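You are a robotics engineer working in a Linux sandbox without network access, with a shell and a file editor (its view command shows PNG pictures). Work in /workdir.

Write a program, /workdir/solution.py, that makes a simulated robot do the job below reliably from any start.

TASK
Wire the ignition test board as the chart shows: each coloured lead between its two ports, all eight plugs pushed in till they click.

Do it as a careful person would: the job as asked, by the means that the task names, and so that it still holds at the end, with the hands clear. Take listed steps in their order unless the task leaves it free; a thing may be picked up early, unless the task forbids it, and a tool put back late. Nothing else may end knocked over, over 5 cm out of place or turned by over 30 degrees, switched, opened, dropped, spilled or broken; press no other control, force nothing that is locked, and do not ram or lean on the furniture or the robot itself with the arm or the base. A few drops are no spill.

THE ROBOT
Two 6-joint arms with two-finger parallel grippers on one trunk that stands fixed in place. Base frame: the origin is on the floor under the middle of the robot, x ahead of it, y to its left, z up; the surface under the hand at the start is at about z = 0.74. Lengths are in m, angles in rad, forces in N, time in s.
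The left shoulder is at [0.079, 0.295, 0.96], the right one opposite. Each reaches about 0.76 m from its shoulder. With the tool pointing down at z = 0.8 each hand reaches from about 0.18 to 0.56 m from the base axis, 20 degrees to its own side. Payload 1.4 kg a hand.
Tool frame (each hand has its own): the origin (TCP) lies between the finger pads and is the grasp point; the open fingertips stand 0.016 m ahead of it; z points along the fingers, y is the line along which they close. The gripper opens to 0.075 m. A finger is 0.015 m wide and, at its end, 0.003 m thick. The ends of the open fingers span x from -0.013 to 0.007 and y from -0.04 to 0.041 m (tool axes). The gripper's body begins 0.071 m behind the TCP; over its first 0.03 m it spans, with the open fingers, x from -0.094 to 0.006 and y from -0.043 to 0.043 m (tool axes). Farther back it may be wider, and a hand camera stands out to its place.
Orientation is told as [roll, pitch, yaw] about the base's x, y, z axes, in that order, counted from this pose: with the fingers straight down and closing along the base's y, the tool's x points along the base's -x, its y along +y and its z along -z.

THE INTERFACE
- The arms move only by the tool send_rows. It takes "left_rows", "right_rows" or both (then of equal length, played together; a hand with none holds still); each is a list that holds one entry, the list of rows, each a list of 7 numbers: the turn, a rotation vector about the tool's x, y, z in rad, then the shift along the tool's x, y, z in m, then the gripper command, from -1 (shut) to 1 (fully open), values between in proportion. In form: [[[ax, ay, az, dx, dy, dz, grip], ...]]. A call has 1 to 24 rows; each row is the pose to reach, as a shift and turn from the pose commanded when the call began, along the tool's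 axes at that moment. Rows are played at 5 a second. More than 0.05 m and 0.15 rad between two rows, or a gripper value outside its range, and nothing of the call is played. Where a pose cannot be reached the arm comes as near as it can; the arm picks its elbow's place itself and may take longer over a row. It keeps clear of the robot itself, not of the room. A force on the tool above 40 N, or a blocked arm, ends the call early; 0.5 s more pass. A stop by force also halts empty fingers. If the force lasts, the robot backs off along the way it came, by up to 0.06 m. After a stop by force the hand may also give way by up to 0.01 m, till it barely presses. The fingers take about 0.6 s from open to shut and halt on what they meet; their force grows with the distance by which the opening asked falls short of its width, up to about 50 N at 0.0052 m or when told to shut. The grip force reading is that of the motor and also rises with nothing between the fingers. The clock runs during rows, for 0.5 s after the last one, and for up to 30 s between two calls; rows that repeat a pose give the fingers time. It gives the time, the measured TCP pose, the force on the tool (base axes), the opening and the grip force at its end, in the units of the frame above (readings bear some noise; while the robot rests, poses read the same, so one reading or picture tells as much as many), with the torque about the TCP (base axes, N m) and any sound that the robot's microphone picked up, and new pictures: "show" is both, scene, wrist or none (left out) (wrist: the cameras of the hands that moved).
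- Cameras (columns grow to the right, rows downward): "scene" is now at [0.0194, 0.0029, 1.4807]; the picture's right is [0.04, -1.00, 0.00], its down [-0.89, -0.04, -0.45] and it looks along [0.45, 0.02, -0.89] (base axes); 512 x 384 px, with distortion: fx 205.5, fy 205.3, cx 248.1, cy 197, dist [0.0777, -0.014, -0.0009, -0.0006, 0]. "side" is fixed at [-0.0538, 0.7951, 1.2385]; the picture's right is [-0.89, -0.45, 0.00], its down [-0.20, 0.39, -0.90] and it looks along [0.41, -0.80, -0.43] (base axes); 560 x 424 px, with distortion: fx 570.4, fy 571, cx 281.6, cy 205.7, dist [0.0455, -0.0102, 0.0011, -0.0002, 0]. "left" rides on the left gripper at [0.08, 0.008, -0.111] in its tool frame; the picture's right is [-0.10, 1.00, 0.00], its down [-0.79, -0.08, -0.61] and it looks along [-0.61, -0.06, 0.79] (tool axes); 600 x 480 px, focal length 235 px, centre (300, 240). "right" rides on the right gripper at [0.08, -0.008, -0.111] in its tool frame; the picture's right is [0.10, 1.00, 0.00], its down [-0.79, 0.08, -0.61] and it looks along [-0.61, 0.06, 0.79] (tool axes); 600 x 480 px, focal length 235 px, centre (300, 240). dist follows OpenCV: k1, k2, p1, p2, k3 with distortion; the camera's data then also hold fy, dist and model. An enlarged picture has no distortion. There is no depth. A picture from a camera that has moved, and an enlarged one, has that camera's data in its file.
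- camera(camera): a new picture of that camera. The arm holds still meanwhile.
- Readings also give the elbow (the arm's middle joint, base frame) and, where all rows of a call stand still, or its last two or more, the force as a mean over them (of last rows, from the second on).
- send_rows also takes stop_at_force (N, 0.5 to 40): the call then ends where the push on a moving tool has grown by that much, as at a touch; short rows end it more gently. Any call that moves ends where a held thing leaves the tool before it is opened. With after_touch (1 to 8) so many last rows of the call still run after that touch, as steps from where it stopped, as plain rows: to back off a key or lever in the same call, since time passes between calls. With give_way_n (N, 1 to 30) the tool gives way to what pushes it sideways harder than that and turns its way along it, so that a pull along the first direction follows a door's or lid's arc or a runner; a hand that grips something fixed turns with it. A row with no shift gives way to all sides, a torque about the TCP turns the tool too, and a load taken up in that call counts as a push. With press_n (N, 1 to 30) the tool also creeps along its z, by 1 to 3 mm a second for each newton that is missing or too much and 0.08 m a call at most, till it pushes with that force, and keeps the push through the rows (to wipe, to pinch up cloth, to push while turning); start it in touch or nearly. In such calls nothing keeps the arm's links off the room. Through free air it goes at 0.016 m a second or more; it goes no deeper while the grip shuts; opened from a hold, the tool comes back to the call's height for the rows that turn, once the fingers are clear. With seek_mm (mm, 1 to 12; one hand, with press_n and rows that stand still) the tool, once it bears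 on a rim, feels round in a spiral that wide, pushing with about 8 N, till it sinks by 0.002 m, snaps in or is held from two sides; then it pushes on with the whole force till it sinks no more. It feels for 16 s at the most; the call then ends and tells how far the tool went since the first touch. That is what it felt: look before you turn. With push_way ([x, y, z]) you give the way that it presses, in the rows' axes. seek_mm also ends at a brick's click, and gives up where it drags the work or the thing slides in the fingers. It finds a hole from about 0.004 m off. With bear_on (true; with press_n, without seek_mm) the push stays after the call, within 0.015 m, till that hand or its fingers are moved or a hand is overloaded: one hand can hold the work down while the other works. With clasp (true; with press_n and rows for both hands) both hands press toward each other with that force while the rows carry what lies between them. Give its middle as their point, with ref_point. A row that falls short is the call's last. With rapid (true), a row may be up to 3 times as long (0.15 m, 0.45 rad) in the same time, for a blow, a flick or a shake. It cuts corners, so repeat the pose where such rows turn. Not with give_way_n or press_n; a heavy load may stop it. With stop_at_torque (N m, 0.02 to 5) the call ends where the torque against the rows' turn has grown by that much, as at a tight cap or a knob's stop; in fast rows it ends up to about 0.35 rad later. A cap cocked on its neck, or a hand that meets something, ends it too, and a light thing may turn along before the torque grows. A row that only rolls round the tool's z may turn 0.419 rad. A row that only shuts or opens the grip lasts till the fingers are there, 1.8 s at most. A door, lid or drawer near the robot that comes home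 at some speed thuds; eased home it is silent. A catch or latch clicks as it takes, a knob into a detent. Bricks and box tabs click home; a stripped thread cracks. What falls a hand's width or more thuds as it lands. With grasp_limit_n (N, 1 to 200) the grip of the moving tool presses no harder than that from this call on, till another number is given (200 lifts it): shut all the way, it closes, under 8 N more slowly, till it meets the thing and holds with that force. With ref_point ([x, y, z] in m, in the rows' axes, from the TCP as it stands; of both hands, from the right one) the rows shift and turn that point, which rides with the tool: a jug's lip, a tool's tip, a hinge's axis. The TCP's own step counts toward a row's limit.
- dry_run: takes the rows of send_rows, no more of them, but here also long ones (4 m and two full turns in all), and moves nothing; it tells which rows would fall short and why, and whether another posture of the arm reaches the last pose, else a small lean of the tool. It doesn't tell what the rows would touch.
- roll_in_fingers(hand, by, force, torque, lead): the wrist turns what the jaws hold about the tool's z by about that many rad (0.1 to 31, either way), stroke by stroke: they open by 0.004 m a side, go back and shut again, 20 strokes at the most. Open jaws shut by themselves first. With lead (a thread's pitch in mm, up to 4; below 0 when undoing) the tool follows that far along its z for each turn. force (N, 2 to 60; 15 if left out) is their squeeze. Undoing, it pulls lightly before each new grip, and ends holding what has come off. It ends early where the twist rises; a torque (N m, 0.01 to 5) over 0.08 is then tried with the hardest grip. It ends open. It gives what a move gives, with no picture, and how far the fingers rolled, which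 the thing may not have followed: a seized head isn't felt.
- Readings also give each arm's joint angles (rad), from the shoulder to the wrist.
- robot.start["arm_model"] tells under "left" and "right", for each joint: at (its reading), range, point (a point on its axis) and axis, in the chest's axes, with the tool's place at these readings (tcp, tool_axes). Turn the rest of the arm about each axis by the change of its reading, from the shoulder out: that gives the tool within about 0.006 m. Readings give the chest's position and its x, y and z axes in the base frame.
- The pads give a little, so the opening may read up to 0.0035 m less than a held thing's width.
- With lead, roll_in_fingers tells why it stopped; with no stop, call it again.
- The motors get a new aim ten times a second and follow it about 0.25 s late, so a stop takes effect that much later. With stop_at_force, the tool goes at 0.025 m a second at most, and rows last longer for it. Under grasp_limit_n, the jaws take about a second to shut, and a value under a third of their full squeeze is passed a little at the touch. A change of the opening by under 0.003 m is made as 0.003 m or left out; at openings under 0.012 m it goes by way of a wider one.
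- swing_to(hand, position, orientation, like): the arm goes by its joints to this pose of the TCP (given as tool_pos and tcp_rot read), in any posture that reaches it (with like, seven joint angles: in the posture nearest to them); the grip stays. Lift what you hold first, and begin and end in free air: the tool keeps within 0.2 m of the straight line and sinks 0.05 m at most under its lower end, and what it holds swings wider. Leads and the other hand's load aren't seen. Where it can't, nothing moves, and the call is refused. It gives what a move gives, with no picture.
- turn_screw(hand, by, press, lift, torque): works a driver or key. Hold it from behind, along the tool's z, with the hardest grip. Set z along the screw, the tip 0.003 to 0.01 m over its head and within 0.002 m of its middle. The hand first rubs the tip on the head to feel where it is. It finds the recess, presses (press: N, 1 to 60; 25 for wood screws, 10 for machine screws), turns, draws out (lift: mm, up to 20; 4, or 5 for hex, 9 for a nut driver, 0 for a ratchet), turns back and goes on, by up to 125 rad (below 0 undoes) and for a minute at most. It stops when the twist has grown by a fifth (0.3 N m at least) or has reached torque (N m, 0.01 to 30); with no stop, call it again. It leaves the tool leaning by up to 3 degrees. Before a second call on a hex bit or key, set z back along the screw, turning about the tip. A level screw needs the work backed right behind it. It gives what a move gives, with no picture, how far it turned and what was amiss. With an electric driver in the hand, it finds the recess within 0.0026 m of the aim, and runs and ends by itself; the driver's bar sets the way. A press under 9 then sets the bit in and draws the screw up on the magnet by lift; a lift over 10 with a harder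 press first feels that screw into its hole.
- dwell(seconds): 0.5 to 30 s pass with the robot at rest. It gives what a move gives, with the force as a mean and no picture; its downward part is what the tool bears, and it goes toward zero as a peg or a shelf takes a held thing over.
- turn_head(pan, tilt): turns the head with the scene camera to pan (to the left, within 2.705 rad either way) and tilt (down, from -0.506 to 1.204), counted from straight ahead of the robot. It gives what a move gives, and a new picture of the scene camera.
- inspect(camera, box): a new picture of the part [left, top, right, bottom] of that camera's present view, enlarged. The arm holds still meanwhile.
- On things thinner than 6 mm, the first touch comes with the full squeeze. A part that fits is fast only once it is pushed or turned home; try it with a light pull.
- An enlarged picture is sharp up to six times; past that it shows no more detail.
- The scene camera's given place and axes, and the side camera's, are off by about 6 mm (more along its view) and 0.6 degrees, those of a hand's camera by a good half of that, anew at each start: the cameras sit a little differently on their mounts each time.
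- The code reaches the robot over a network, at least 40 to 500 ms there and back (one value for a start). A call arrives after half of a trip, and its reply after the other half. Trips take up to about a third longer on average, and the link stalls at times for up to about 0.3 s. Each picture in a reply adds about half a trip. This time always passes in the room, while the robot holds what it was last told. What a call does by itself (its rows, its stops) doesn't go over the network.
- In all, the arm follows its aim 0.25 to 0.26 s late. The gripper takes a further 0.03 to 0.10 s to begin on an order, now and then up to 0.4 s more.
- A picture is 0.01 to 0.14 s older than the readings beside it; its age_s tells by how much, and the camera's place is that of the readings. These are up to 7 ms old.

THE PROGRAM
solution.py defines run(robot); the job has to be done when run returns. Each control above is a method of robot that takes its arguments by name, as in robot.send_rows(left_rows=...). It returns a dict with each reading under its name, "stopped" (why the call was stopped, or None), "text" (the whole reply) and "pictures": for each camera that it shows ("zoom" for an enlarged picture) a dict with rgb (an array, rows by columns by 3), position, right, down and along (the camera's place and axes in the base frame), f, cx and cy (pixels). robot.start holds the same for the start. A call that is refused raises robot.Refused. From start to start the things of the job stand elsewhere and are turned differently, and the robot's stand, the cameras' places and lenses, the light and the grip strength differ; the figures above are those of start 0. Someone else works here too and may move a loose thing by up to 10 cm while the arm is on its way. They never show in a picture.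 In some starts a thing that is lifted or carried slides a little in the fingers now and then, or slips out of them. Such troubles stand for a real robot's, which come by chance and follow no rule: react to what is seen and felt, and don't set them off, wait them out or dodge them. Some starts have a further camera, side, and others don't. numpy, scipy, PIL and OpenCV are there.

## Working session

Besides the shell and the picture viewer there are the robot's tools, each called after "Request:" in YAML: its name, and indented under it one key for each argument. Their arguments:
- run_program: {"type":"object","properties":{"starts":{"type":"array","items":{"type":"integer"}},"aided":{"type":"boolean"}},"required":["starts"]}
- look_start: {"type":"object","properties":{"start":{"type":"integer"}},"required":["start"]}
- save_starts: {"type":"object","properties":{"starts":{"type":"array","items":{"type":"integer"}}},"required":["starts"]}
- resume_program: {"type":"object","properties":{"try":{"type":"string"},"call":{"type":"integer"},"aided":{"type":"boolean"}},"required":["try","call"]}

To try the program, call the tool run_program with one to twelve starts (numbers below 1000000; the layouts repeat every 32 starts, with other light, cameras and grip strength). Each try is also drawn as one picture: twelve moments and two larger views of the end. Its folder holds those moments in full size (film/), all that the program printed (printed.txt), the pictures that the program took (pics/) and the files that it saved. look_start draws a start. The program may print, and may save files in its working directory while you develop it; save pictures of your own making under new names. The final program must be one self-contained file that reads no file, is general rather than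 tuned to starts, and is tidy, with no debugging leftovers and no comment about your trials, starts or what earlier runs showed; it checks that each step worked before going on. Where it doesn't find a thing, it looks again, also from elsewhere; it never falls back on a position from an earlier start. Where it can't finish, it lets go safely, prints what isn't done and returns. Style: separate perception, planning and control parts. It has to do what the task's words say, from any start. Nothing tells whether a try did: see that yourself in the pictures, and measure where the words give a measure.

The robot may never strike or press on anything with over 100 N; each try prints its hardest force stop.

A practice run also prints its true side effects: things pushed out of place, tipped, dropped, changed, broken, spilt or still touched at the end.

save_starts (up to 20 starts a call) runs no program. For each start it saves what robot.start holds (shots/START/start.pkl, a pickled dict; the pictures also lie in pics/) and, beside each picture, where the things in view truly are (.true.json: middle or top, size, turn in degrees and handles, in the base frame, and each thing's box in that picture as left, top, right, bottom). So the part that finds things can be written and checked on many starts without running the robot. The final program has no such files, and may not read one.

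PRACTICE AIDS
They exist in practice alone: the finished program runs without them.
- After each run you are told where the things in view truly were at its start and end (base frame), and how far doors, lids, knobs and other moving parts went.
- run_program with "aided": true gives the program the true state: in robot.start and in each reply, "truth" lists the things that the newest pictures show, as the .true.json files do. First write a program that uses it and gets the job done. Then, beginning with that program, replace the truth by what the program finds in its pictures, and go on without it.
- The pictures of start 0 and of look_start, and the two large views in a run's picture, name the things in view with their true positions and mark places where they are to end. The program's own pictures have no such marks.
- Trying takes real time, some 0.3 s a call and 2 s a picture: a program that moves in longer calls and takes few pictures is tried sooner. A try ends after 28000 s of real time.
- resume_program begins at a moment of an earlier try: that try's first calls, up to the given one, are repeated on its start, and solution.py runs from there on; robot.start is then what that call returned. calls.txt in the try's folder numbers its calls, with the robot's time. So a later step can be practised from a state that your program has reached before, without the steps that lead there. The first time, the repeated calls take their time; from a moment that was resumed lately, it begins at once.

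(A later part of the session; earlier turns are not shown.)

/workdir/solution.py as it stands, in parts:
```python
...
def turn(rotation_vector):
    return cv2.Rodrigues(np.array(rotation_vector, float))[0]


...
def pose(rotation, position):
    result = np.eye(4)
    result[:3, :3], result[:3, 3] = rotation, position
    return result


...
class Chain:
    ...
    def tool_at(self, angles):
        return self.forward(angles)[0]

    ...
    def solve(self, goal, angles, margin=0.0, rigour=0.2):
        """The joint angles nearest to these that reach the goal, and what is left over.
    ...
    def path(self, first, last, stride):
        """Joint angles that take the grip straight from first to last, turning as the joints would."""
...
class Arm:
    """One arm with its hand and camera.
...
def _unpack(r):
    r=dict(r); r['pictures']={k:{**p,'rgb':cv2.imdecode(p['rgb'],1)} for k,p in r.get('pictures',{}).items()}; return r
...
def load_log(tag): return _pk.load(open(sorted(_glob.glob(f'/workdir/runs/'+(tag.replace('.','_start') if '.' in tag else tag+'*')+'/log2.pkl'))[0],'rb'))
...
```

```bash
cd /workdir && cp solution.py dev/sol023.py && cat > dev/t23.py <<'EOF'
import sys,pickle; sys.path.insert(0,'/workdir/dev')
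import sol023 as S, numpy as np
from scipy.spatial.transform import Rotation as Ro
for tag,ns in (('023.1',(307,)),('023.7',(286,)),('023.0',(161,135))):
    L=S.load_log(tag)
    class R: start=S._unpack(L[0][2])
    arms={h:S.Arm(R,h) for h in ('left','right')}
    if tag=='023.1': print(arms['right'].chain.limits.round(3).tolist(), arms['right'].chain.home)
    for n in ns:
        h=list(L[n][1])[0][:-5]; rows=np.array(L[n][1][h+'_rows'][0]); ch=arms[h].chain
        prev=max(k for k in range(n) if L[k][0]=='send_rows' and h+'_rows' in L[k][1])
        q=np.array(L[prev][2][h+'_joint angles'])[ch.joints]; T0=ch.tool_at(q)
        print(tag,n,len(rows),[l for l in L[n][2]['text'].split('\n') if 'reach' in l],L[n][2]['stopped'])
        for i,r in enumerate(rows):
            q=ch.solve(T0@S.pose(S.turn(r[:3]),r[3:6]),q)[0]
            if i%3==0 or i==len(rows)-1: print('  ',i+1,q.round(2),ch.tool_at(q)[:3,3].round(3))
        q=np.array(L[n][2][h+'_joint angles'])[ch.joints]; print('  got',q.round(2),ch.tool_at(q)[:3,3].round(3))
EOF
python3 dev/t23.py
```

```text
[[-2.583, 3.019], [-1.536, 2.059], [0.035, 3.054], [-1.536, 1.536], [0.035, 3.107], [-2.059, 2.059]] [0.73967 0.23527 1.48946 1.41127 1.56556 0.73845]
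023.1 307 24 ['right hand out of reach, approached as far as the arm can: row 19 (row 19: joint 4 at its end (1 is at the shoulder); short by 0.007 m and 0.035 rad)'] None
   1 [-0.41 -0.27  2.06  0.44  1.64 -0.06] [ 0.389 -0.459  1.037]
   4 [-0.19 -0.17  1.98  0.61  1.72 -0.17] [ 0.401 -0.398  1.014]
   7 [ 0.03 -0.01  1.86  0.76  1.78 -0.28] [ 0.414 -0.337  0.99 ]
   10 [ 0.23  0.2   1.7   0.9   1.82 -0.4 ] [ 0.427 -0.274  0.966]
   13 [ 0.41  0.44  1.47  1.06  1.86 -0.55] [ 0.44  -0.211  0.942]
   16 [ 0.57  0.73  1.15  1.27  1.9  -0.73] [ 0.453 -0.147  0.917]
   19 [ 0.7   1.08  0.67  1.54  1.96 -0.95] [ 0.464 -0.084  0.891]
   22 [ 0.7   1.23  0.7   1.44  1.95 -0.91] [ 0.461 -0.083  0.817]
   24 [ 0.7   1.26  0.69  1.42  1.95 -0.91] [ 0.46  -0.083  0.802]
  got [ 0.69  1.05  0.71  1.52  1.95 -0.93] [ 0.463 -0.09   0.896]
023.7 286 24 ['right hand out of reach, approached as far as the arm can: row 20 (row 20: joint 4 at its end (1 is at the shoulder); short by 0.011 m and 0.07 rad)'] None
   1 [-0.48 -0.46  2.22  0.49  1.59  0.  ] [ 0.338 -0.447  1.027]
   4 [-0.26 -0.37  2.12  0.71  1.65 -0.09] [ 0.34  -0.392  1.009]
   7 [-0.02 -0.22  2.02  0.88  1.72 -0.16] [ 0.342 -0.336  0.991]
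   10 [ 0.23 -0.03  1.89  1.02  1.78 -0.23] [ 0.345 -0.279  0.972]
   13 [ 0.45  0.21  1.73  1.16  1.82 -0.32] [ 0.348 -0.221  0.952]
   16 [ 0.65  0.48  1.51  1.32  1.86 -0.44] [ 0.35  -0.161  0.932]
   19 [ 0.83  0.77  1.21  1.51  1.93 -0.6 ] [ 0.351 -0.101  0.911]
   22 [ 0.89  0.97  1.17  1.43  1.95 -0.65] [ 0.352 -0.081  0.844]
   24 [ 0.88  1.03  1.18  1.36  1.95 -0.65] [ 0.353 -0.081  0.814]
  got [ 0.86  0.8   1.18  1.52  1.94 -0.63] [ 0.352 -0.092  0.907]
023.0 161 18 ['left hand out of reach, approached as far as the arm can: row 13 (row 13: joint 4 at its end (1 is at the shoulder); short by 0.027 m and 0.052 rad)'] None
   1 [-0.3   0.05  1.82  0.82  1.74  0.27] [0.39  0.418 0.974]
   4 [-0.12  0.08  1.79  1.03  1.57  0.62] [0.375 0.311 0.965]
   7 [0.12 0.21 1.71 1.18 1.43 0.96] [0.36  0.203 0.955]
   10 [0.39 0.46 1.49 1.33 1.32 1.28] [0.347 0.093 0.944]
   13 [0.64 0.78 1.07 1.54 1.25 1.55] [ 0.328 -0.018  0.929]
   16 [0.71 0.8  1.29 1.32 1.24 1.6 ] [ 0.3   -0.03   0.865]
   18 [0.72 0.8  1.34 1.26 1.23 1.61] [ 0.294 -0.033  0.852]
  got [0.59 0.72 1.14 1.52 1.27 1.48] [0.333 0.007 0.933]
023.0 135 8 ["left hand out of reach, approached as far as the arm can: row 5 (row 5: the arm would meet the robot's body; short by 0.01 m and 0.14 rad)"] None
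   1 [0.85 0.53 1.81 0.84 1.68 1.74] [0.285 0.007 0.816]
   4 [1.06 0.6  1.77 0.87 2.03 1.84] [ 0.271 -0.006  0.8  ]
   7 [1.12 0.64 1.78 0.85 2.15 1.87] [ 0.27  -0.004  0.791]
   8 [1.1  0.65 1.78 0.85 2.15 1.87] [0.275 0.001 0.788]
  got [1.06 0.6  1.77 0.86 2.02 1.84] [ 0.271 -0.008  0.8  ]
```

```bash
cd /workdir && ls && wc -l src/*.py dev/*.py dev/*.sh && cat src/a_head.py src/d_plan.py
```

```text
dev
pics
runs
shots
solution.py
src
start0
   146 src/a_head.py
   358 src/b_board.py
   272 src/c_plug.py
   238 src/d_plan.py
   194 src/e_arm.py
   373 src/f_job.py
    37 dev/base.py
    25 dev/e1.py
    31 dev/e10.py
    29 dev/e2.py
    20 dev/e3.py
    12 dev/e4.py
    16 dev/e5.py
    15 dev/e6.py
    16 dev/e7.py
    28 dev/e8.py
    20 dev/e9.py
     4 dev/ed.py
    20 dev/exp1.py
    14 dev/fits.py
   102 dev/harness.py
    38 dev/kin.py
   218 dev/lib0.py
   294 dev/lib1.py
     2 dev/model.py
     8 dev/pics.py
    22 dev/plan_all.py
    70 dev/plug0.py
    95 dev/reg0.py
    11 dev/sh2.py
    20 dev/sheet.py
  1685 dev/sol023.py
    38 dev/t1.py
    14 dev/t10.py
    33 dev/t11.py
    10 dev/t16.py
    19 dev/t17.py
     6 dev/t2.py
    17 dev/t23.py
    37 dev/t3.py
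    18 dev/t4.py
    23 dev/t5.py
    12 dev/t6.py
    17 dev/t7.py
    21 dev/t8.py
     8 dev/t9.py
    15 dev/u1.py
    19 dev/u2.py
    11 dev/u3.py
    26 dev/vis.py
     6 dev/build.sh
     5 dev/sum.sh
  4788 total
"""Wire the ignition test board as its chart shows.

The head camera reads the chart and finds the board and the leads.  One plug at a time
is then taken under the eye of a hand camera, stood upright over its port, steered into
the hole by the board's printing and pushed straight down till it clicks.
"""
import copy
from collections import namedtuple

import cv2
import numpy as np
from scipy.optimize import least_squares
from scipy.spatial.transform import Rotation

MM = 0.001
UP = np.array([0.0, 0.0, 1.0])
TABLE_Z = 0.74

# The board's own frame: origin in the mouth of port 3, x to its back, y to its left.
PORT_Y = {"A": 0.2234, "B": 0.1853, "C": 0.1472, "1": 0.076, "2": 0.038, "3": 0.0,
          "4": -0.038, "5": -0.076, "D": -0.145, "E": -0.222}
PORT_HEIGHT, PLATE_HEIGHT = 0.040, 0.014
PLATE_FRONT, PLATE_BACK, PLATE_SIDE, BLOCK_FRONT = -0.040, 0.178, 0.27, -0.017
LETTER_X, LABEL_X = 0.021, -0.0275
LABEL_Y = (0.205, 0.185, 0.160, 0.062, 0.035, 0.005, -0.03, -0.06, -0.147, -0.208, -0.234)

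# A plug's pin, body and cable boot as (distance ahead of the body's face, radius).
PIN_LENGTH, BODY_LENGTH, BODY_RADIUS = 0.014, 0.0237, 0.006
PLUG_PARTS = [np.array(part) * MM for part in (
    [(0, 1.75), (12, 1.75), (13.4, 1.15), (14, 0.4)],
    [(-26.8, 3.7), (-25.8, 5.1), (-23.7, 6), (-0.8, 6), (0, 5.3)],
    [(-34, 2.9), (-26.8, 3.7)])]
COLOURS = ("red", "white", "yellow", "green")

# The hand, in its tool frame.  A finger's end runs from its toe, on the camera's side, to
# its heel.  The hand holds a plug aslant, with the pin leaning to the side of the camera,
# which so looks squarely at the plug.
TOE, HEEL = np.array([0.005, 0.0, 0.016]), np.array([-0.009, 0.0, 0.018])
GRIP_POINT = np.array([-0.0017, 0.0, 0.0158])
GRIP_BEHIND_FACE, FACE_BEYOND_TOE, AXIS_WITHIN_HEEL = 0.017, 0.0113, 0.0059
USUAL_LEAN, LEAST_LEAN = np.radians([33, 20])
FULL_OPENING, PICK_OPENING = 0.075, 0.021
JOINT_STIFFNESS = np.array([80.0, 80.0, 80.0, 10.0, 10.0, 10.0])


class Setback(Exception):
    """A step did not work out; the job may try it again."""


# ======================================================================================
# Geometry
# ======================================================================================

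def unit(v):
    v = np.asarray(v, float)
    return v / np.maximum(np.linalg.norm(v, axis=-1, keepdims=True), 1e-12)


def turn(rotation_vector):
    return cv2.Rodrigues(np.array(rotation_vector, float))[0]


def turn_vector(rotation):
    return Rotation.from_matrix(rotation).as_rotvec()


def pose(rotation, position):
    result = np.eye(4)
    result[:3, :3], result[:3, 3] = rotation, position
    return result


def inverse(frame):
    return pose(frame[:3, :3].T, -frame[:3, :3].T @ frame[:3, 3])


def apply(frame, points):
    return np.asarray(points, float) @ frame[:3, :3].T + frame[:3, 3]


def shifted(frame, shift):
    return pose(frame[:3, :3], frame[:3, 3] + shift)


def twist(change, pivot):
    """The motion that turns by change[:3] about the pivot and shifts by change[3:]."""
    rotation = turn(change[:3])
    return pose(rotation, pivot + change[3:6] - rotation @ pivot)


def across(axis):
    """Two unit vectors square to the axis and to each other."""
    first = unit(np.cross(axis, np.eye(3)[np.argmin(np.abs(axis))]))
    return first, np.cross(axis, first)


def grid(xs, ys, z=0.0):
    x, y = np.meshgrid(xs, ys, indexing="ij")
    return np.stack([x, y, np.full_like(x, z)], -1)


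def ramp(value, low, high):
    return np.clip((value - low) / (high - low), 0, 1)


class Plug(namedtuple("Plug", "face axis")):
    """Where a plug's body ends and its pin begins, and the way the pin points."""

    def at(self, ahead):
        return self.face + ahead * self.axis

    @property
    def tip(self):
        return self.at(PIN_LENGTH)

    @property
    def middle(self):
        return self.at(-BODY_LENGTH / 2)

    @property
    def grip(self):
        return self.at(-GRIP_BEHIND_FACE)

    @property
    def lean(self):
        """Of a plug in the tool frame: how far its pin leans from the tool's x to its z."""
        return np.arctan2(self.axis[2], self.axis[0])

    @property
    def camera_side(self):
        """Of a plug in the tool frame: the way square to it on which the camera stands."""
        return unit(np.cross([0, 1, 0], self.axis))

    def moved(self, frame):
        return Plug(apply(frame, self.face), self.axis @ frame[:3, :3].T)


def hold_at(lean):
    """A plug in the tool frame, held as far out as it must and as deep as the table allows."""
    axis, side = np.array([[np.cos(lean), 0, np.sin(lean)], [np.sin(lean), 0, -np.cos(lean)]])
    return Plug(axis * (TOE @ axis + FACE_BEYOND_TOE) + side * (min(HEEL @ side, TOE @ side) + AXIS_WITHIN_HEEL), axis)


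USUAL_HOLD = hold_at(USUAL_LEAN)


# ======================================================================================
# Planning
# ======================================================================================

class Chain:
    """The kinematics of one arm, from the robot's own model of it."""

    def __init__(self, model, chest):
        self.joints = [k for k, axis in enumerate(model["axis"]) if np.any(axis)]
        self.home, self.limits, points, axes = (
            np.array(model[key], float)[self.joints] for key in ("at", "range", "point", "axis"))
        self.points, self.axes = apply(chest, points), unit(axes) @ chest[:3, :3].T
        self.tool = chest @ pose(Rotation.from_matrix(np.transpose(model["tool_axes"])).as_matrix(), model["tcp"])

    def forward(self, angles):
        """The tool's pose, and each joint's point and axis."""
        motion, points, axes = np.eye(4), [], []
        for point, axis, angle in zip(self.points, self.axes, angles - self.home):
            points.append(apply(motion, point))
            axes.append(motion[:3, :3] @ axis)
            motion = motion @ twist(np.r_[axis * angle, 0, 0, 0], point)
        return motion @ self.tool, np.array(points), np.array(axes)

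    def tool_at(self, angles):
        return self.forward(angles)[0]

    def jacobian(self, angles, tool_point):
        """How a point that rides with the tool moves with each joint."""
        tool, points, axes = self.forward(angles)
        return np.cross(axes, apply(tool, tool_point) - points).T

    def solve(self, goal, angles, margin=0.0, rigour=0.2):
        """The joint angles nearest to these that reach the goal, and what is left over.

        rigour is the length in m that a miss of one radian counts as.
        """
        low, high = self.limits[:, 0] + margin, self.limits[:, 1] - margin
        angles = np.clip(angles, low, high)
        for _ in range(25):
            tool, points, axes = self.forward(angles)
            grip = apply(tool, GRIP_POINT)
            miss = np.r_[apply(goal, GRIP_POINT) - grip, rigour * turn_vector(goal[:3, :3] @ tool[:3, :3].T)]
            slopes = np.r_[np.cross(axes, grip - points).T, rigour * axes.T]
            for _ in range(2):
                step = np.linalg.solve(slopes.T @ slopes + 2e-3 * rigour ** 2 * np.eye(len(angles)), slopes.T @ miss)
                slopes[:, ((angles <= low) & (step < 0)) | ((angles >= high) & (step > 0))] = 0
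            angles = np.clip(angles + step * min(1, 0.5 / max(np.abs(step).max(), 1e-9)), low, high)
            if np.abs(step).max() < 2e-5:
                break
        return angles, np.linalg.norm(miss)

    def nearest(self, goal, angles):
        """Joint angles for the goal; where a joint's stop is in the way, the turn gives."""
        angles, miss = self.solve(goal, angles, 0.025)
        return angles if miss < 1e-4 else self.solve(goal, angles, 0.025, 0.03)[0]

    def ease(self, goal):
        """How far the joints stay from their stops and the elbow from straight; < 0 if out of reach."""
        angles, miss = self.solve(goal, self.home)
        if miss > 1e-3:
            return -miss
        shoulder, elbow, wrist = self.forward(angles)[1][1:4]
        bend = np.arccos(np.clip(unit(elbow - shoulder) @ unit(wrist - elbow), -1, 1))
        return min(*(angles - self.limits[:, 0]), *(self.limits[:, 1] - angles), max(bend - 0.3, 0))

    def path(self, first, last, stride):
        """Joint angles that take the grip straight from first to last, turning as the joints would."""
        start, end = (apply(self.tool_at(angles), GRIP_POINT) for angles in (first, last))
        count = max(1, int(np.linalg.norm(end - start) / stride))
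        for _ in range(8):
            steps = [first]
            for share in np.linspace(0, 1, count + 1)[1:-1]:
                between = first + share * (last - first)
                rotation = self.tool_at(between)[:3, :3]
                steps.append(self.nearest(pose(rotation, start + share * (end - start) - rotation @ GRIP_POINT),
                                          between))
            poses = [self.tool_at(angles) for angles in steps + [last]]
            worst = max(row_share(a, b, stride) for a, b in zip(poses, poses[1:]))
            if worst <= 1:
                return steps[1:] + [last]
            count = min(max(count + 1, int(count * worst)), 96)
        raise Setback("there is no smooth way for the arm")


def row_share(first, second, stride):
    """The step between two poses as a share of what one row may take."""
    step = inverse(first) @ second
    return max(np.linalg.norm(step[:3, 3]) / stride, np.linalg.norm(turn_vector(step[:3, :3])) / 0.14)


def strain(ease):
    """The cost of working this near to the end of an arm's range."""
    return np.inf if ease < 0.03 else 4 * ramp(-ease, -0.3, 0) ** 2


def pose_for(held, plug, side):
    """The tool's pose in which the held plug is this one, with the camera to that side of it."""
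    side = unit(side - plug.axis * (side @ plug.axis))
    rotation = (np.c_[plug.axis, side, np.cross(plug.axis, side)]
                @ np.array([held.axis, held.camera_side, np.cross(held.axis, held.camera_side)]))
    return pose(rotation, plug.face - rotation @ held.face)


def upright(tip):
    return Plug(tip + PIN_LENGTH * UP, -UP)


FINGER_EDGES = np.array([HEEL + share * (np.array([-0.094, 0, -0.046]) - HEEL) + [0, side * (0.012 + 0.031 * share), 0]
                         for share in np.linspace(0, 1, 7) for side in (-1, 1)]
                        + [TOE + [0, side * 0.012, 0] for side in (-1, 1)])
HAND_BULK = np.array(
    [(x, y, z) for x, z in ((-0.094, -0.075), (-0.094, -0.1), (0.006, -0.055), (-0.08, -0.15), (-0.08, -0.2),
                            (-0.01, -0.2)) for y in (-0.043, 0, 0.043)]
    + [(x, y, z) for x in (0.06, 0.1) for y in (-0.03, 0.03) for z in (-0.09, -0.135)])


def headroom(board, tool):
    """The least height of the hand's bulk, and of its fingers' edges, over what is under them."""
    bulk, edges = apply(tool, HAND_BULK), apply(tool, FINGER_EDGES)
    x, y, _ = board.local(bulk).T
    cluttered = (np.abs(y) > PLATE_SIDE + 0.04) | (x > 0.03)
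    floor = np.where(cluttered, TABLE_Z + 0.08, board.ground(bulk))
    for port in board.seated:
        floor[np.hypot(x, y - PORT_Y[port]) < 0.03] = board.top + 0.036
    return (bulk[:, 2] - floor).min(), (edges[:, 2] - board.ground(edges)).min()


Grasp = namedtuple("Grasp", "cost held side")
LEAN_COSTS = {33: 0, 40: 0.3, 29: 0.3, 47: 0.7, 25: 0.9, 15: 8, 5: 8.2, -8: 8.5, -20: 9}
GRASP_STYLES = sorted((cost + 0.012 * abs(roll), lean, roll) for lean, cost in LEAN_COSTS.items()
                      for roll in (0, 6, -6, 12, -12, 20, -20, 30, -30, 45, -45, 65, -65, 90, -90, 130, -130))


def plan_grasp(chain, board, plug):
    """The best way to take a plug, or None.  A small lean serves only to lay it elsewhere."""
    sunk = board.ground(plug.middle) + resting_height(np.arcsin(-plug.axis[2])) - plug.middle[2]
    plug = Plug(plug.face + (sunk if -0.003 < sunk < 0.01 else 0) * UP, plug.axis)
    above = unit(UP - plug.axis * (UP @ plug.axis))
    best = Grasp(np.inf, None, None)
    for cost, lean, roll in GRASP_STYLES:
        if cost >= best.cost:
            break
        held, side = hold_at(np.radians(lean)), turn(plug.axis * np.radians(roll)) @ above
        tool = pose_for(held, plug, side)
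        bulk, edges = headroom(board, tool)
        cost += 3 * ramp(-bulk, -0.015, -0.002) + 600 * max(-0.0005 - edges, 0)
        if bulk > 0.002 and edges > -0.003 and cost < best.cost:
            cost += strain(chain.ease(tool))
            if cost < best.cost:
                best = Grasp(cost, held, side)
    return best if best.held else None


def plan_stand(chain, board, port, held=USUAL_HOLD):
    """The best way to hold a plug over a port, or None."""
    options = []
    for yaw in np.radians([0, 12, -12, 24, -24, 36, -36]):
        side = turn(yaw * UP) @ -board.frame[:3, 0]
        ease = min(chain.ease(pose_for(held, upright(board.ports[port] + height * UP), side))
                   for height in (-0.045, 0.03))
        askew = np.arccos(side[:2] @ unit((chain.points[0] - board.ports[port])[:2]))
        options.append(Grasp(0.6 * abs(yaw) + askew ** 2 + strain(ease - 0.05), held, side))
    best = min(options, key=lambda option: option.cost)
    return best if best.cost < np.inf else None


Move = namedtuple("Move", "cost hand colour plug grasp port")


class Planner:
    """Chooses which plug goes where by which hand."""

    def __init__(self, chains, board):
        self.chains, self.board, self.failures = chains, board, []
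        self.stands = {(hand, port): plan_stand(chain, board, port)
                       for hand, chain in chains.items() for port in PORT_Y}

    def ways(self, colour, plug, ports):
        """The ways to bring a plug to one of these ports; those with no port only move it."""
        for hand, chain in self.chains.items():
            grasp = plan_grasp(chain, self.board, plug)
            if grasp is None:
                continue
            cost = grasp.cost + 2.5 * sum(
                (move.hand, move.colour) == (hand, colour) and np.linalg.norm(move.plug.middle - plug.middle) < 0.05
                for move in self.failures)
            yield Move(cost + 12 - 8 * (grasp.held.lean < LEAST_LEAN), hand, colour, plug, grasp, None)
            for port in ports:
                if self.stands[hand, port] and grasp.held.lean > LEAST_LEAN:
                    yield Move(cost + self.stands[hand, port].cost, hand, colour, plug, grasp, port)

    def lead_moves(self, colour, sightings, ports):
        """The ways to go on with a lead.

        One that is begun is finished first.  Else it should lie on top, have its ports near
        together and be taken so that its other end is left trailing well away from the port.
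        """
        if len(ports) == 1:
            rank = -30
        else:
            covered = len(sightings) < 2 or sightings[0].strand != sightings[1].strand
            rank = 6 * covered + 20 * abs(PORT_Y[ports[0]] - PORT_Y[ports[1]])
        for sighting in sightings:
            others = [other.plug.middle for other in sightings if other is not sighting]
            for move in self.ways(colour, sighting.plug, ports):
                cost = move.cost + rank + 5 * sighting.crowding
                if move.port and others:
                    length = np.linalg.norm(others[0] - move.plug.middle)
                    cost += 30 * max(length - 0.08 - np.linalg.norm((others[0] - self.board.ports[move.port])[:2]), 0)
                yield move._replace(cost=cost)

    def resting_place(self, move, held, anchor, span, ports):
        """The tool's pose that lays the held plug where it is easy to take again.

        The lead's other end is at the anchor, and the plug should lie about span from it.
        """
        board, chain, options = self.board, self.chains[move.hand], []
        dip = 0.3 if len(ports) == 1 else 0.05
        for heading in np.radians(np.arange(0, 360, 10)):
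            axis = pointing(heading, dip)
            for shrink in (1.0, 0.85):
                middle = np.r_[anchor[:2] + shrink * span * unit(axis[:2]), TABLE_Z + resting_height(dip)]
                x, y, _ = board.local(middle)
                if not (-0.185 < x < -0.085 and abs(y) < 0.25):
                    continue
                plug = Plug(middle + axis * BODY_LENGTH / 2, axis)
                tool = pose_for(move.grasp.held, plug, UP)
                lowest = apply(tool, [held.tip, held.grip - BODY_RADIUS * held.camera_side])[:, 2].min() - TABLE_Z
                tool = shifted(tool, (0.007 - min(lowest, *headroom(board, tool))) * UP)
                cost = strain(chain.ease(tool)) + 200 * max(tool[2, 3] - middle[2] - 0.03, 0)
                if cost < np.inf:
                    cost += min((way.cost for way in self.ways(move.colour, plug, ports)), default=30)
                    options.append((cost + 8 * np.linalg.norm(middle - move.plug.middle) - 4 * shrink, tool))
        if not options:
            return shifted(pose_for(move.grasp.held, move.plug, move.grasp.side), 0.012 * UP)
        return min(options, key=lambda option: option[0])[1]
```

```bash
cd /workdir && cat src/e_arm.py
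```

```text
# ======================================================================================
# Control
# ======================================================================================

class Stiction:
    """Learns how far each joint sags and stops short of its command, and makes up for it."""

    def __init__(self, count):
        self.state = np.tile([0.0, 0.004], (count, 1))
        self.doubt = np.tile(np.diag([0.004, 0.003]) ** 2, (count, 1, 1))

    @property
    def sag(self):
        return self.state[:, 0]

    def command(self, goal, ways):
        return goal - self.sag + ways * self.state[:, 1]

    def forget(self):
        """After a change of posture the sag is another."""
        self.doubt += np.diag([0.003, 0.001]) ** 2

    def learn(self, motions, lags):
        for k, (moved, lag) in enumerate(zip(motions, lags)):
            self.doubt[k] += np.diag([0.0006, 0.0003]) ** 2
            way = np.sign(moved)
            if abs(moved) < 0.0004:
                way = np.sign(self.sag[k] - lag)
                if abs(self.sag[k] - lag) < self.state[k, 1] - 0.001:
                    continue
                lag -= way * 0.001
            slope = np.array([1.0, -way])
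            gain = self.doubt[k] @ slope / (slope @ self.doubt[k] @ slope + 0.0012 ** 2)
            self.state[k] += gain * (lag - slope @ self.state[k])
            self.doubt[k] -= np.outer(gain, slope @ self.doubt[k])
        self.state[:, 1] = np.clip(self.state[:, 1], 0.001, 0.03)


class Arm:
    """One arm with its hand and camera.

    angles are the joints by the motors and command is what they were last told.  error
    takes the tool's pose by the motors to the true one, as far as the camera has shown.
    """

    def __init__(self, robot, hand):
        start = robot.start
        self.robot, self.hand = robot, hand
        self.chain = Chain(start["arm_model"][hand], pose(np.transpose(start["chest axes"]), start["chest position"]))
        self.stiction = Stiction(len(self.chain.joints))
        self.angles = self.command = self.came_from = self.chain.home
        self.camera = View(start["pictures"][hand]).moved(inverse(self.chain.tool))
        self.mount, self.mount_error = self.camera.pose, np.eye(4)
        self.error, self.errors = np.eye(4), []
        self.opening = self.width = start[hand + "_grip_width"]
        self.heard = []

    @property
    def tool(self):
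        return self.error @ self.chain.tool_at(self.angles)

    def _call(self, control, **arguments):
        try:
            reply = getattr(self.robot, control)(**arguments)
        except self.robot.Refused as refusal:
            raise Setback(str(refusal)) from refusal
        self.heard += [line for line in reply["text"].splitlines() if line.startswith("heard")]
        self.width = reply.get(self.hand + "_grip_width", self.width)
        return reply

    # ---- Seeing ----------------------------------------------------------------------

    def _view(self, picture):
        """The picture in the tool frame; its camera's place also tells the joints exactly."""
        view = View(picture)
        read = view.pose @ inverse(self.mount)
        self.angles = self.chain.solve(read, self.angles)[0]
        return view.moved(self.mount_error @ inverse(read))

    def look(self):
        """A new picture, in the tool frame."""
        self.camera = self._view(self._call("camera", camera=self.hand)["pictures"][self.hand])
        return self.camera

    def zoom(self, tool_points):
        """An enlarged picture of these points; both are in the tool frame."""
        return self._view(self._call("inspect", camera=self.hand, box=self.camera.box(tool_points))["pictures"]["zoom"])

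    def zoom_on(self, points):
        """An enlarged picture of these points; both are in the base frame."""
        view = self.zoom(apply(inverse(self.tool), points))
        return view.moved(self.tool)

    def learn_mount(self):
        """See where the open fingers truly stand before the camera; tell whether that worked."""
        tips, along = toes(self.width + 0.024), 0.012 * USUAL_HOLD.axis
        shift = measure_fingers(self.zoom(np.r_[tips + along, tips - along]), self.width)
        if shift is not None:
            self.mount_error = shifted(self.mount_error, -shift)
            self.camera = self.camera.moved(pose(np.eye(3), -shift))
        return shift is not None

    def locate(self, board, rough):
        """Look at the board to learn where the hand truly is; tell whether that worked."""
        view = self.look()
        view = view.moved(self.tool)
        correction = register(view, board, rough)
        if correction is None:
            correction = register(view, board, not rough)
        if correction is not None:
            self.error = correction @ self.error
            self.errors.append((self.angles, self.error))
        return correction is not None

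    # ---- Moving ----------------------------------------------------------------------

    def _play(self, steps):
        """Command these joint angles in turn, and tell whether the arm went through them all."""
        grip = float(np.clip(2 * self.opening / FULL_OPENING - 1, -1, 1))
        for first in range(0, len(steps), 24):
            start = inverse(self.chain.tool_at(self.command))
            poses = [start @ self.chain.tool_at(angles) for angles in steps[first:first + 24]]
            rows = [[*map(float, turn_vector(p[:3, :3])), *map(float, p[:3, 3]), grip] for p in poses]
            reply = self._call("send_rows", **{self.hand + "_rows": [rows]})
            self.angles = np.array(reply[self.hand + "_joint angles"])[self.chain.joints]
            self.command = self.angles if reply["stopped"] else steps[first:first + 24][-1]
            if reply["stopped"]:
                return False
        return True

    def _go(self, steps):
        if not self._play(steps):
            raise Setback("the %s arm was stopped on its way" % self.hand)

    def _angles_for(self, goal, near):
        return self.chain.nearest(inverse(self.error) @ goal, near)

    def travel(self, waypoints, stride=0.04):
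        """Go through these true poses, with the error met in the likest posture so far."""
        end = self._angles_for(waypoints[-1], self.chain.home)
        if self.errors:
            self.error = min(reversed(self.errors), key=lambda e: np.linalg.norm(e[0] - end))[1]
        steps = [self.command]
        for waypoint in waypoints:
            steps += self.chain.path(steps[-1], self._angles_for(waypoint, self.chain.home), stride)
        steps[-1:] = self.chain.path(steps[-2], steps[-1], stride / 2) + steps[-1:]
        self.stiction.forget()
        self._go(steps[1:])

    def withdraw(self, shifts, stride=0.025):
        """Shift the hand from where it is by each of these in turn, without turning it."""
        start, steps = self.tool, [self.command]
        for shift in np.cumsum(shifts, 0):
            steps += self.chain.path(steps[-1], self._angles_for(shifted(start, shift), steps[-1]), stride)
        self._go(steps[1:])

    def _arm_motion(self, shift, tool_point):
        """The change of the joints that shifts a point of the tool with the wrist at rest."""
        slopes = self.error[:3, :3] @ self.chain.jacobian(self.angles, tool_point)[:, :3]
        return np.r_[np.linalg.solve(slopes, shift), 0, 0, 0]

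    def _nudge(self, goal, tool_point, run_up):
        """The joints stick, so they are brought to the goal with a run-up, always from one side."""
        swing = self._arm_motion(run_up, tool_point)
        swing *= np.abs(swing) > 0.008
        self.came_from = np.where(swing, goal + swing, self.angles)
        wanted = goal - self.came_from
        command = np.where(np.abs(wanted) > 0.0004, self.stiction.command(goal, np.sign(wanted)), self.command)
        steps = self.chain.path(self.command, command + swing, 0.016)
        self._go(steps + steps[-1:] + self.chain.path(steps[-1], command, 0.01) if swing.any() else steps)

    def nudge_to(self, goal, run_up):
        """A short, exact move to a true pose."""
        self._nudge(self._angles_for(goal, self.angles), GRIP_POINT, run_up)

    def nudge_by(self, shift, tool_point, run_up):
        """Shift a point of the tool a little, with the wrist's joints left at rest."""
        self._nudge(self.angles + self._arm_motion(shift, tool_point), tool_point, run_up)

    def learn(self):
        """Take note of how a nudge in free air came out, once a picture has shown it."""
        self.stiction.learn(self.angles - self.came_from, self.angles - self.command)

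    def press(self, rest, force, tool_point, stride):
        """Bend the soft joints from this true pose so that the point bears with this force."""
        angles = self._angles_for(rest, self.angles)
        torques = self.chain.jacobian(angles, tool_point).T @ (self.error[:3, :3].T @ force)
        self._play(self.chain.path(self.command, angles - self.stiction.sag + torques / JOINT_STIFFNESS, stride))

    def grip(self, opening):
        self.opening = opening
        self._play([self.command])
```

```bash
cd /workdir && cat src/f_job.py
```

```text
NO_RUN_UP = np.zeros(3)
RUN_UP = 0.013
MOST_SETBACKS = 16


def plug_surroundings(plug, margin):
    corners = np.array([[x, y, z] for x in (-1, 1) for y in (-1, 1) for z in (-1, 1)]) * margin
    return np.r_[plug.tip + corners, plug.at(-0.036) + corners]


def park(arm, height=0.0):
    """Hold the hand up and aside, where it hides nothing from the head."""
    shoulder = arm.chain.points[0]
    spot = np.array([0.36, shoulder[1] * 1.6, 1.0 + height])
    goal = pose_for(USUAL_HOLD, upright(spot), unit((shoulder - spot) * [1, 1, 0]))
    rise = max(0.97 - arm.tool[2, 3], 0)
    arm.travel([shifted(arm.tool, rise * UP), goal] if rise > 0.01 else [goal], 0.048)


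class Transfer:
    """One hand takes one plug and seats it, or lays it down in a better place."""

    def __init__(self, arm, planner, move, ports, anchor):
        self.arm, self.planner, self.board = arm, planner, planner.board
        self.move, self.ports, self.anchor = move, ports, anchor
        self.held = self.side = None

    @property
    def plug(self):
        return self.held.moved(self.arm.tool)

    # ---- Taking the plug -------------------------------------------------------------

    def replan(self, plug):
        grasp = plan_grasp(self.arm.chain, self.board, plug)
        if grasp is None:
            raise Setback("the %s plug lies out of reach" % self.move.colour)
        self.move = self.move._replace(plug=plug, grasp=grasp)

    def hover(self):
        """Bring the camera over the plug, following it if it has been moved."""
        arm, colour, flat = self.arm, self.move.colour, len(self.ports) == 2
        arm.opening = 0.06
        for attempt in range(4):
            expected, grasp = self.move.plug, self.move.grasp
            goal = shifted(pose_for(grasp.held, expected, grasp.side), 0.04 * grasp.side + 0.015 * UP)
            arm.travel([shifted(goal, (0.02 if attempt else 0.09) * UP), goal])
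            placed = arm.locate(self.board, True)
            offsets = np.arange(-0.14, 0.14, PLAN_STEP)
            plan = grid(offsets, offsets) + np.r_[expected.middle[:2], self.board.ground(expected.middle) + 0.007]
            seen = [s.plug for s in find_plugs([arm.camera.moved(arm.tool)], self.board, colour, plan, flat)
                    if s.plug.axis @ expected.axis > 0.3]
            if not seen:
                raise Setback("the %s plug was not under the hand" % colour)
            plug = min(seen, key=lambda p: np.linalg.norm(p.middle - expected.middle))
            self.replan(measure_plug(arm.zoom_on(plug_surroundings(plug, 0.008)), colour, plug,
                                     (0.002, 0.004 if placed else 0.012), 0.15 if flat else 0.35) or plug)
            if np.linalg.norm(self.move.plug.middle - expected.middle) < 0.03:
                return
        raise Setback("the %s plug does not stay put" % colour)

    def step_in(self, standoff, opening):
        """Move the open fingers to this distance over the plug; gives what the grasp still lacks."""
        arm, (_, held, side), plug = self.arm, self.move.grasp, self.move.plug
        arm.opening = opening
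        goal = shifted(pose_for(held, plug, side), standoff * side)
        if np.linalg.norm(turn_vector(goal[:3, :3] @ arm.tool[:3, :3].T)) > (0.045 if standoff else 0.09):
            arm.nudge_to(goal, RUN_UP * side)
        else:
            arm.nudge_by(apply(goal, held.grip) - apply(arm.tool, held.grip), held.grip, RUN_UP * side)
        view = arm.zoom_on(plug_surroundings(plug, 0.006))
        if standoff:
            arm.learn()
        plug = (measure_plug(view, self.move.colour, plug, (0.0015, 0.002), 0.12)
                or measure_plug(view, self.move.colour, plug, (0.005, 0.004), 0.3))
        if plug is None:
            raise Setback("lost sight of the %s plug" % self.move.colour)
        self.move = self.move._replace(plug=plug)
        return np.array([held.axis, [0, 1, 0], -held.camera_side]) @ (apply(inverse(arm.tool), plug.grip) - held.grip)

    def close_in(self):
        """Lower the open fingers round the plug, looking after each step."""
        for _ in range(3):
            if np.abs(self.step_in(0.022, 0.04)[:2]).max() < 0.005:
                break
        self.replan(self.move.plug)
        standoff, touches = 0.009, 0
        for _ in range(10):
            *miss, gap = self.step_in(standoff, PICK_OPENING)
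            lined_up = np.abs(miss).max() < (0.002 if standoff else 0.0028)
            touches += not standoff
            if lined_up and gap < (0.0, 0.0015, 0.0025, 0.0046)[min(touches, 3)]:
                return
            standoff = 0.0 if lined_up else 0.009
        raise Setback("could not get the fingers round the %s plug" % self.move.colour)

    def pick(self):
        self.hover()
        self.close_in()
        arm = self.arm
        lying = self.move.plug.moved(inverse(arm.tool))
        axis = unit(lying.axis * [1, 0, 1])
        arm.grip(0.0)
        self.check_grip()
        self.held = Plug(lying.grip * [1, 0, 1] + GRIP_BEHIND_FACE * axis, axis)
        arm.withdraw([0.05 * UP], 0.02)
        self.check_hold()

    def check_grip(self):
        if not 0.008 < self.arm.width < 0.0128:
            raise Setback("the %s hand does not hold a plug" % self.arm.hand)

    def check_hold(self):
        """Measure the plug in the hand anew; gives how far its tip has moved there."""
        self.check_grip()
        before = self.held
        held, share = measure_held(self.arm.zoom(plug_surroundings(before, 0.004)), before)
        if share < 0.35:
            raise Setback("the plug is not to be seen in the hand")
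        self.held = held
        return np.linalg.norm(held.tip - before.tip)

    def fit_to_seat(self):
        held = self.held
        return LEAST_LEAN < held.lean < 1.05 and 0.004 < (held.face - TOE) @ held.axis < 0.019

    # ---- Seating it ------------------------------------------------------------------

    def locate(self, rough=False):
        for _ in range(3):
            if self.arm.locate(self.board, rough):
                return
            self.arm.withdraw([0.012 * UP])
        raise Setback("the %s hand's camera does not recognise the board" % self.arm.hand)

    def carry(self, hole):
        """Stand the plug upright and bring it over its port from the front."""
        stand = plan_stand(self.arm.chain, self.board, self.move.port, self.held)
        if stand is None:
            raise Setback("port %s is out of reach" % self.move.port)
        self.side, over = stand.side, hole + 0.03 * UP
        self.arm.travel([pose_for(self.held, upright(tip), self.side)
                         for tip in (over + 0.08 * self.side + 0.005 * UP, over)], 0.03)
        self.check_grip()
        self.locate(True)
        self.check_hold()

    def line_up(self, target):
        """Bring the upright pin to just over the target."""
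        arm = self.arm
        for attempt in range(10):
            if not self.fit_to_seat():
                raise Setback("the plug sits badly in the hand")
            plug = self.plug
            miss, height = np.linalg.norm((plug.tip - target)[:2]), plug.tip[2] - target[2]
            tilt = np.linalg.norm(plug.axis[:2])
            if miss < 0.0009 + 0.00008 * attempt and height < 0.007 and tilt < 0.04:
                if self.check_hold() < 0.001:
                    return
                continue
            if tilt > (0.02 if height > 0.012 else 0.04):
                arm.nudge_to(pose_for(self.held, upright(target + 0.007 * UP), self.side), RUN_UP * UP)
            else:
                aim = target + (0.006 if height > 0.012 else 0.0035) * UP
                arm.nudge_by(aim - plug.tip, self.held.tip, RUN_UP * UP)
            self.check_grip()
            self.locate()
            if self.plug.tip[2] > target[2] + 0.0008:
                arm.learn()

    def enter(self, hole):
        """Set the tip into the hole; where it meets the rim, try along the line of sight."""
        for short in np.array([0.3, -1.0, 1.6, 0.3, -2.2, 2.8]) * MM:
            target = hole + short * self.side
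            self.line_up(target)
            for run_up in (RUN_UP * UP, NO_RUN_UP):
                self.arm.nudge_by(target - 0.003 * UP - self.plug.tip, self.held.tip, run_up)
                self.locate()
                offset = self.plug.tip - hole
                if offset[2] < -0.001 and np.linalg.norm(offset[:2]) < 0.004:
                    return
            self.arm.nudge_by(target + 0.004 * UP - self.plug.tip, self.held.tip, RUN_UP * UP)
            self.locate()
            self.arm.learn()
        raise Setback("the pin did not find its hole")

    def push_home(self, hole):
        """Push straight down, harder each time, till the plug clicks; tell whether it did."""
        arm, start, top = self.arm, self.arm.tool, self.plug.tip[2]
        room = PIN_LENGTH + top - hole[2]
        arm.heard.clear()

        def rest(ahead):
            return shifted(start, -min(top - self.plug.tip[2] + ahead, room) * UP)

        def clicked():
            return any("snap" in sound or "click" in sound for sound in arm.heard)

        for force in (5, 9, 13, 16, 20, 24, 29):
            arm.press(rest(0.003), -force * UP, self.held.face, 0.02 if force < 14 else 0.048)
            if clicked() or not 0.008 < arm.width:
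                break
        arm.press(rest(0.0), np.zeros(3), self.held.face, 0.04)
        if not arm.locate(self.board, False):
            return clicked()
        if hole[2] - self.plug.tip[2] < PIN_LENGTH - 0.002:
            self.check_hold()
        return clicked() and hole[2] - self.plug.tip[2] > PIN_LENGTH - 0.003

    def seat(self):
        hole = self.board.ports[self.move.port]
        self.carry(hole)
        for _ in range(2):
            self.enter(hole)
            if self.push_home(hole):
                self.board.seated.add(self.move.port)
                self.held = None
                self.arm.grip(PICK_OPENING)
                self.arm.withdraw([-0.085 * self.arm.tool[:3, 2]])
                return
            self.arm.withdraw([0.035 * UP], 0.01)
            self.locate()
            self.check_hold()
        raise Setback("the plug did not click")

    # ---- Laying it down --------------------------------------------------------------

    def lay_down(self):
        arm, move = self.arm, self.move
        anchor = move.plug.middle - 0.28 * unit(move.plug.axis * [1, 1, 0]) if self.anchor is None else self.anchor
        span = np.clip(np.linalg.norm((move.plug.middle - anchor)[:2]), 0.2, 0.38)
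        goal = self.planner.resting_place(move, self.held, anchor, span, self.ports)
        if self.side is not None:
            arm.withdraw([0.035 * UP, 0.06 * self.side], 0.015)
        arm.travel([shifted(goal, 0.06 * UP), shifted(goal, 0.02 * UP)], 0.03)
        arm.locate(self.board, True)
        arm.nudge_to(goal, NO_RUN_UP)
        self.held = None

    def clear_off(self):
        """Put down what the hand still holds, and park it."""
        arm = self.arm
        for _ in range(3):
            try:
                if self.held is not None and arm.width > 0.002:
                    self.lay_down()
                if arm.opening < PICK_OPENING:
                    arm.grip(PICK_OPENING + 0.004)
                    arm.withdraw([-0.04 * arm.tool[:3, 2]])
                return park(arm)
            except Setback as trouble:
                print("While clearing off:", trouble)

    def carry_out(self):
        try:
            self.pick()
            if self.move.port and self.fit_to_seat():
                self.seat()
        finally:
            self.clear_off()


class Job:
    """The wiring, from the first look to the last."""

    def __init__(self, robot):
        self.robot = robot
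        self.arms = {hand: Arm(robot, hand) for hand in ("left", "right")}
        self.board = self.scene = self.planner = None
        self.wires = {}

    def open_ports(self, colour):
        return [port for port, wire in self.wires.items() if wire == colour and port not in self.board.seated]

    def scene_zoom(self, frame, xs, ys, zs):
        corners = apply(frame, [[x, y, z] for x in xs for y in ys for z in zs])
        return View(self.robot.inspect(camera="scene", box=self.scene.box(corners))["pictures"]["zoom"])

    def find_board(self):
        for pan, tilt in ((0, 1.05), (0.25, 0.95), (-0.25, 0.95), (0, 0.8)):
            self.scene = View(self.robot.turn_head(pan=pan, tilt=tilt)["pictures"]["scene"])
            frame = spot_board(self.scene)
            if frame is None:
                continue
            try:
                self.wires = self.wires or read_chart(self.scene_zoom(frame, (0.2, 0.33), (-0.21, 0.21), (0.05, 0.2)))
                halves = [self.scene_zoom(frame, (-0.05, 0.05), ys, (0,)) for ys in ((-0.03, 0.27), (-0.27, 0.03))]
                return Board(halves, frame)
            except Setback as trouble:
                print("Looking again:", trouble)
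        raise Setback("the board and its chart were not found")

    def prepare(self):
        for arm in self.arms.values():
            for height in (0.05, 0.12, 0.0, 0.18):
                park(arm, height)
                if arm.learn_mount():
                    break
        self.board = self.find_board()
        self.planner = Planner({hand: arm.chain for hand, arm in self.arms.items()}, self.board)

    def head_views(self, xs):
        return [self.scene_zoom(self.board.frame, xs, ys, (-PORT_HEIGHT,)).moved(self.board.scene_error)
                for ys in ((-0.04, 0.33), (-0.33, 0.04))]

    def loose_plugs(self, views, colour, xs):
        board, count = self.board, len(self.open_ports(colour))
        plan = board.point(grid(np.arange(*xs, PLAN_STEP), np.arange(-0.35, 0.35, PLAN_STEP), 0.007 - PORT_HEIGHT))

        def is_loose(plug):
            sight = unit(plug.middle - views[0].eye)
            return all(np.linalg.norm(np.cross(board.ports[port] + 0.012 * UP - plug.middle, sight)) > 0.018
                       for port in board.seated)

        return [s for s in find_plugs(views, board, colour, plan, count == 2) if is_loose(s.plug)][:count]

    def survey(self):
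        """Check the seated plugs, and find the loose ones of each unfinished lead."""
        views = self.head_views((-0.25, 0.05))
        for port in sorted(self.board.seated):
            hole = self.board.ports[port]
            if not stands_in(clearest(views, hole), self.wires[port], hole):
                print("Port %s has lost its plug." % port)
        loose = {colour: self.loose_plugs(views, colour, (-0.27, 0.04)) for colour in COLOURS if self.open_ports(colour)}
        missing = [colour for colour, sightings in loose.items() if not sightings]
        if missing:
            views = self.head_views((-0.06, 0.24))
            loose.update({colour: self.loose_plugs(views, colour, (-0.04, 0.24)) for colour in missing})
        return loose

    def choose(self, loose):
        moves = [move for colour, sightings in loose.items()
                 for move in self.planner.lead_moves(colour, sightings, self.open_ports(colour))]
        if not moves:
            raise Setback("no loose plug was seen within reach")
        return min(moves, key=lambda move: move.cost)

    def other_end(self, move, loose):
        """Where the other end of the moved lead is, if that is known."""
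        ends = [self.board.ports[port] for port in self.board.seated if self.wires[port] == move.colour]
        ends += [s.plug.middle for s in loose[move.colour] if s.plug is not move.plug]
        return ends[0] if ends else None

    def wire(self):
        setbacks = 0
        while setbacks < MOST_SETBACKS:
            loose, move = self.survey(), None
            if not loose:
                return
            try:
                move = self.choose(loose)
                Transfer(self.arms[move.hand], self.planner, move, self.open_ports(move.colour),
                         self.other_end(move, loose)).carry_out()
            except Setback as trouble:
                print("Setback:", trouble)
            if move is None or move.port not in self.board.seated:
                setbacks += 1
                self.planner.failures += [move] if move else []


def run(robot):
    job = Job(robot)
    try:
        job.prepare()
    except Setback as trouble:
        print("Nothing is wired:", trouble)
        return
    job.wire()
    undone = [port for colour in COLOURS for port in job.open_ports(colour)]
    if undone:
        print("Not done:", ", ".join("%s plug in port %s" % (job.wires[port], port) for port in undone))
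    else:
        print("All eight plugs have clicked into their ports.")
```

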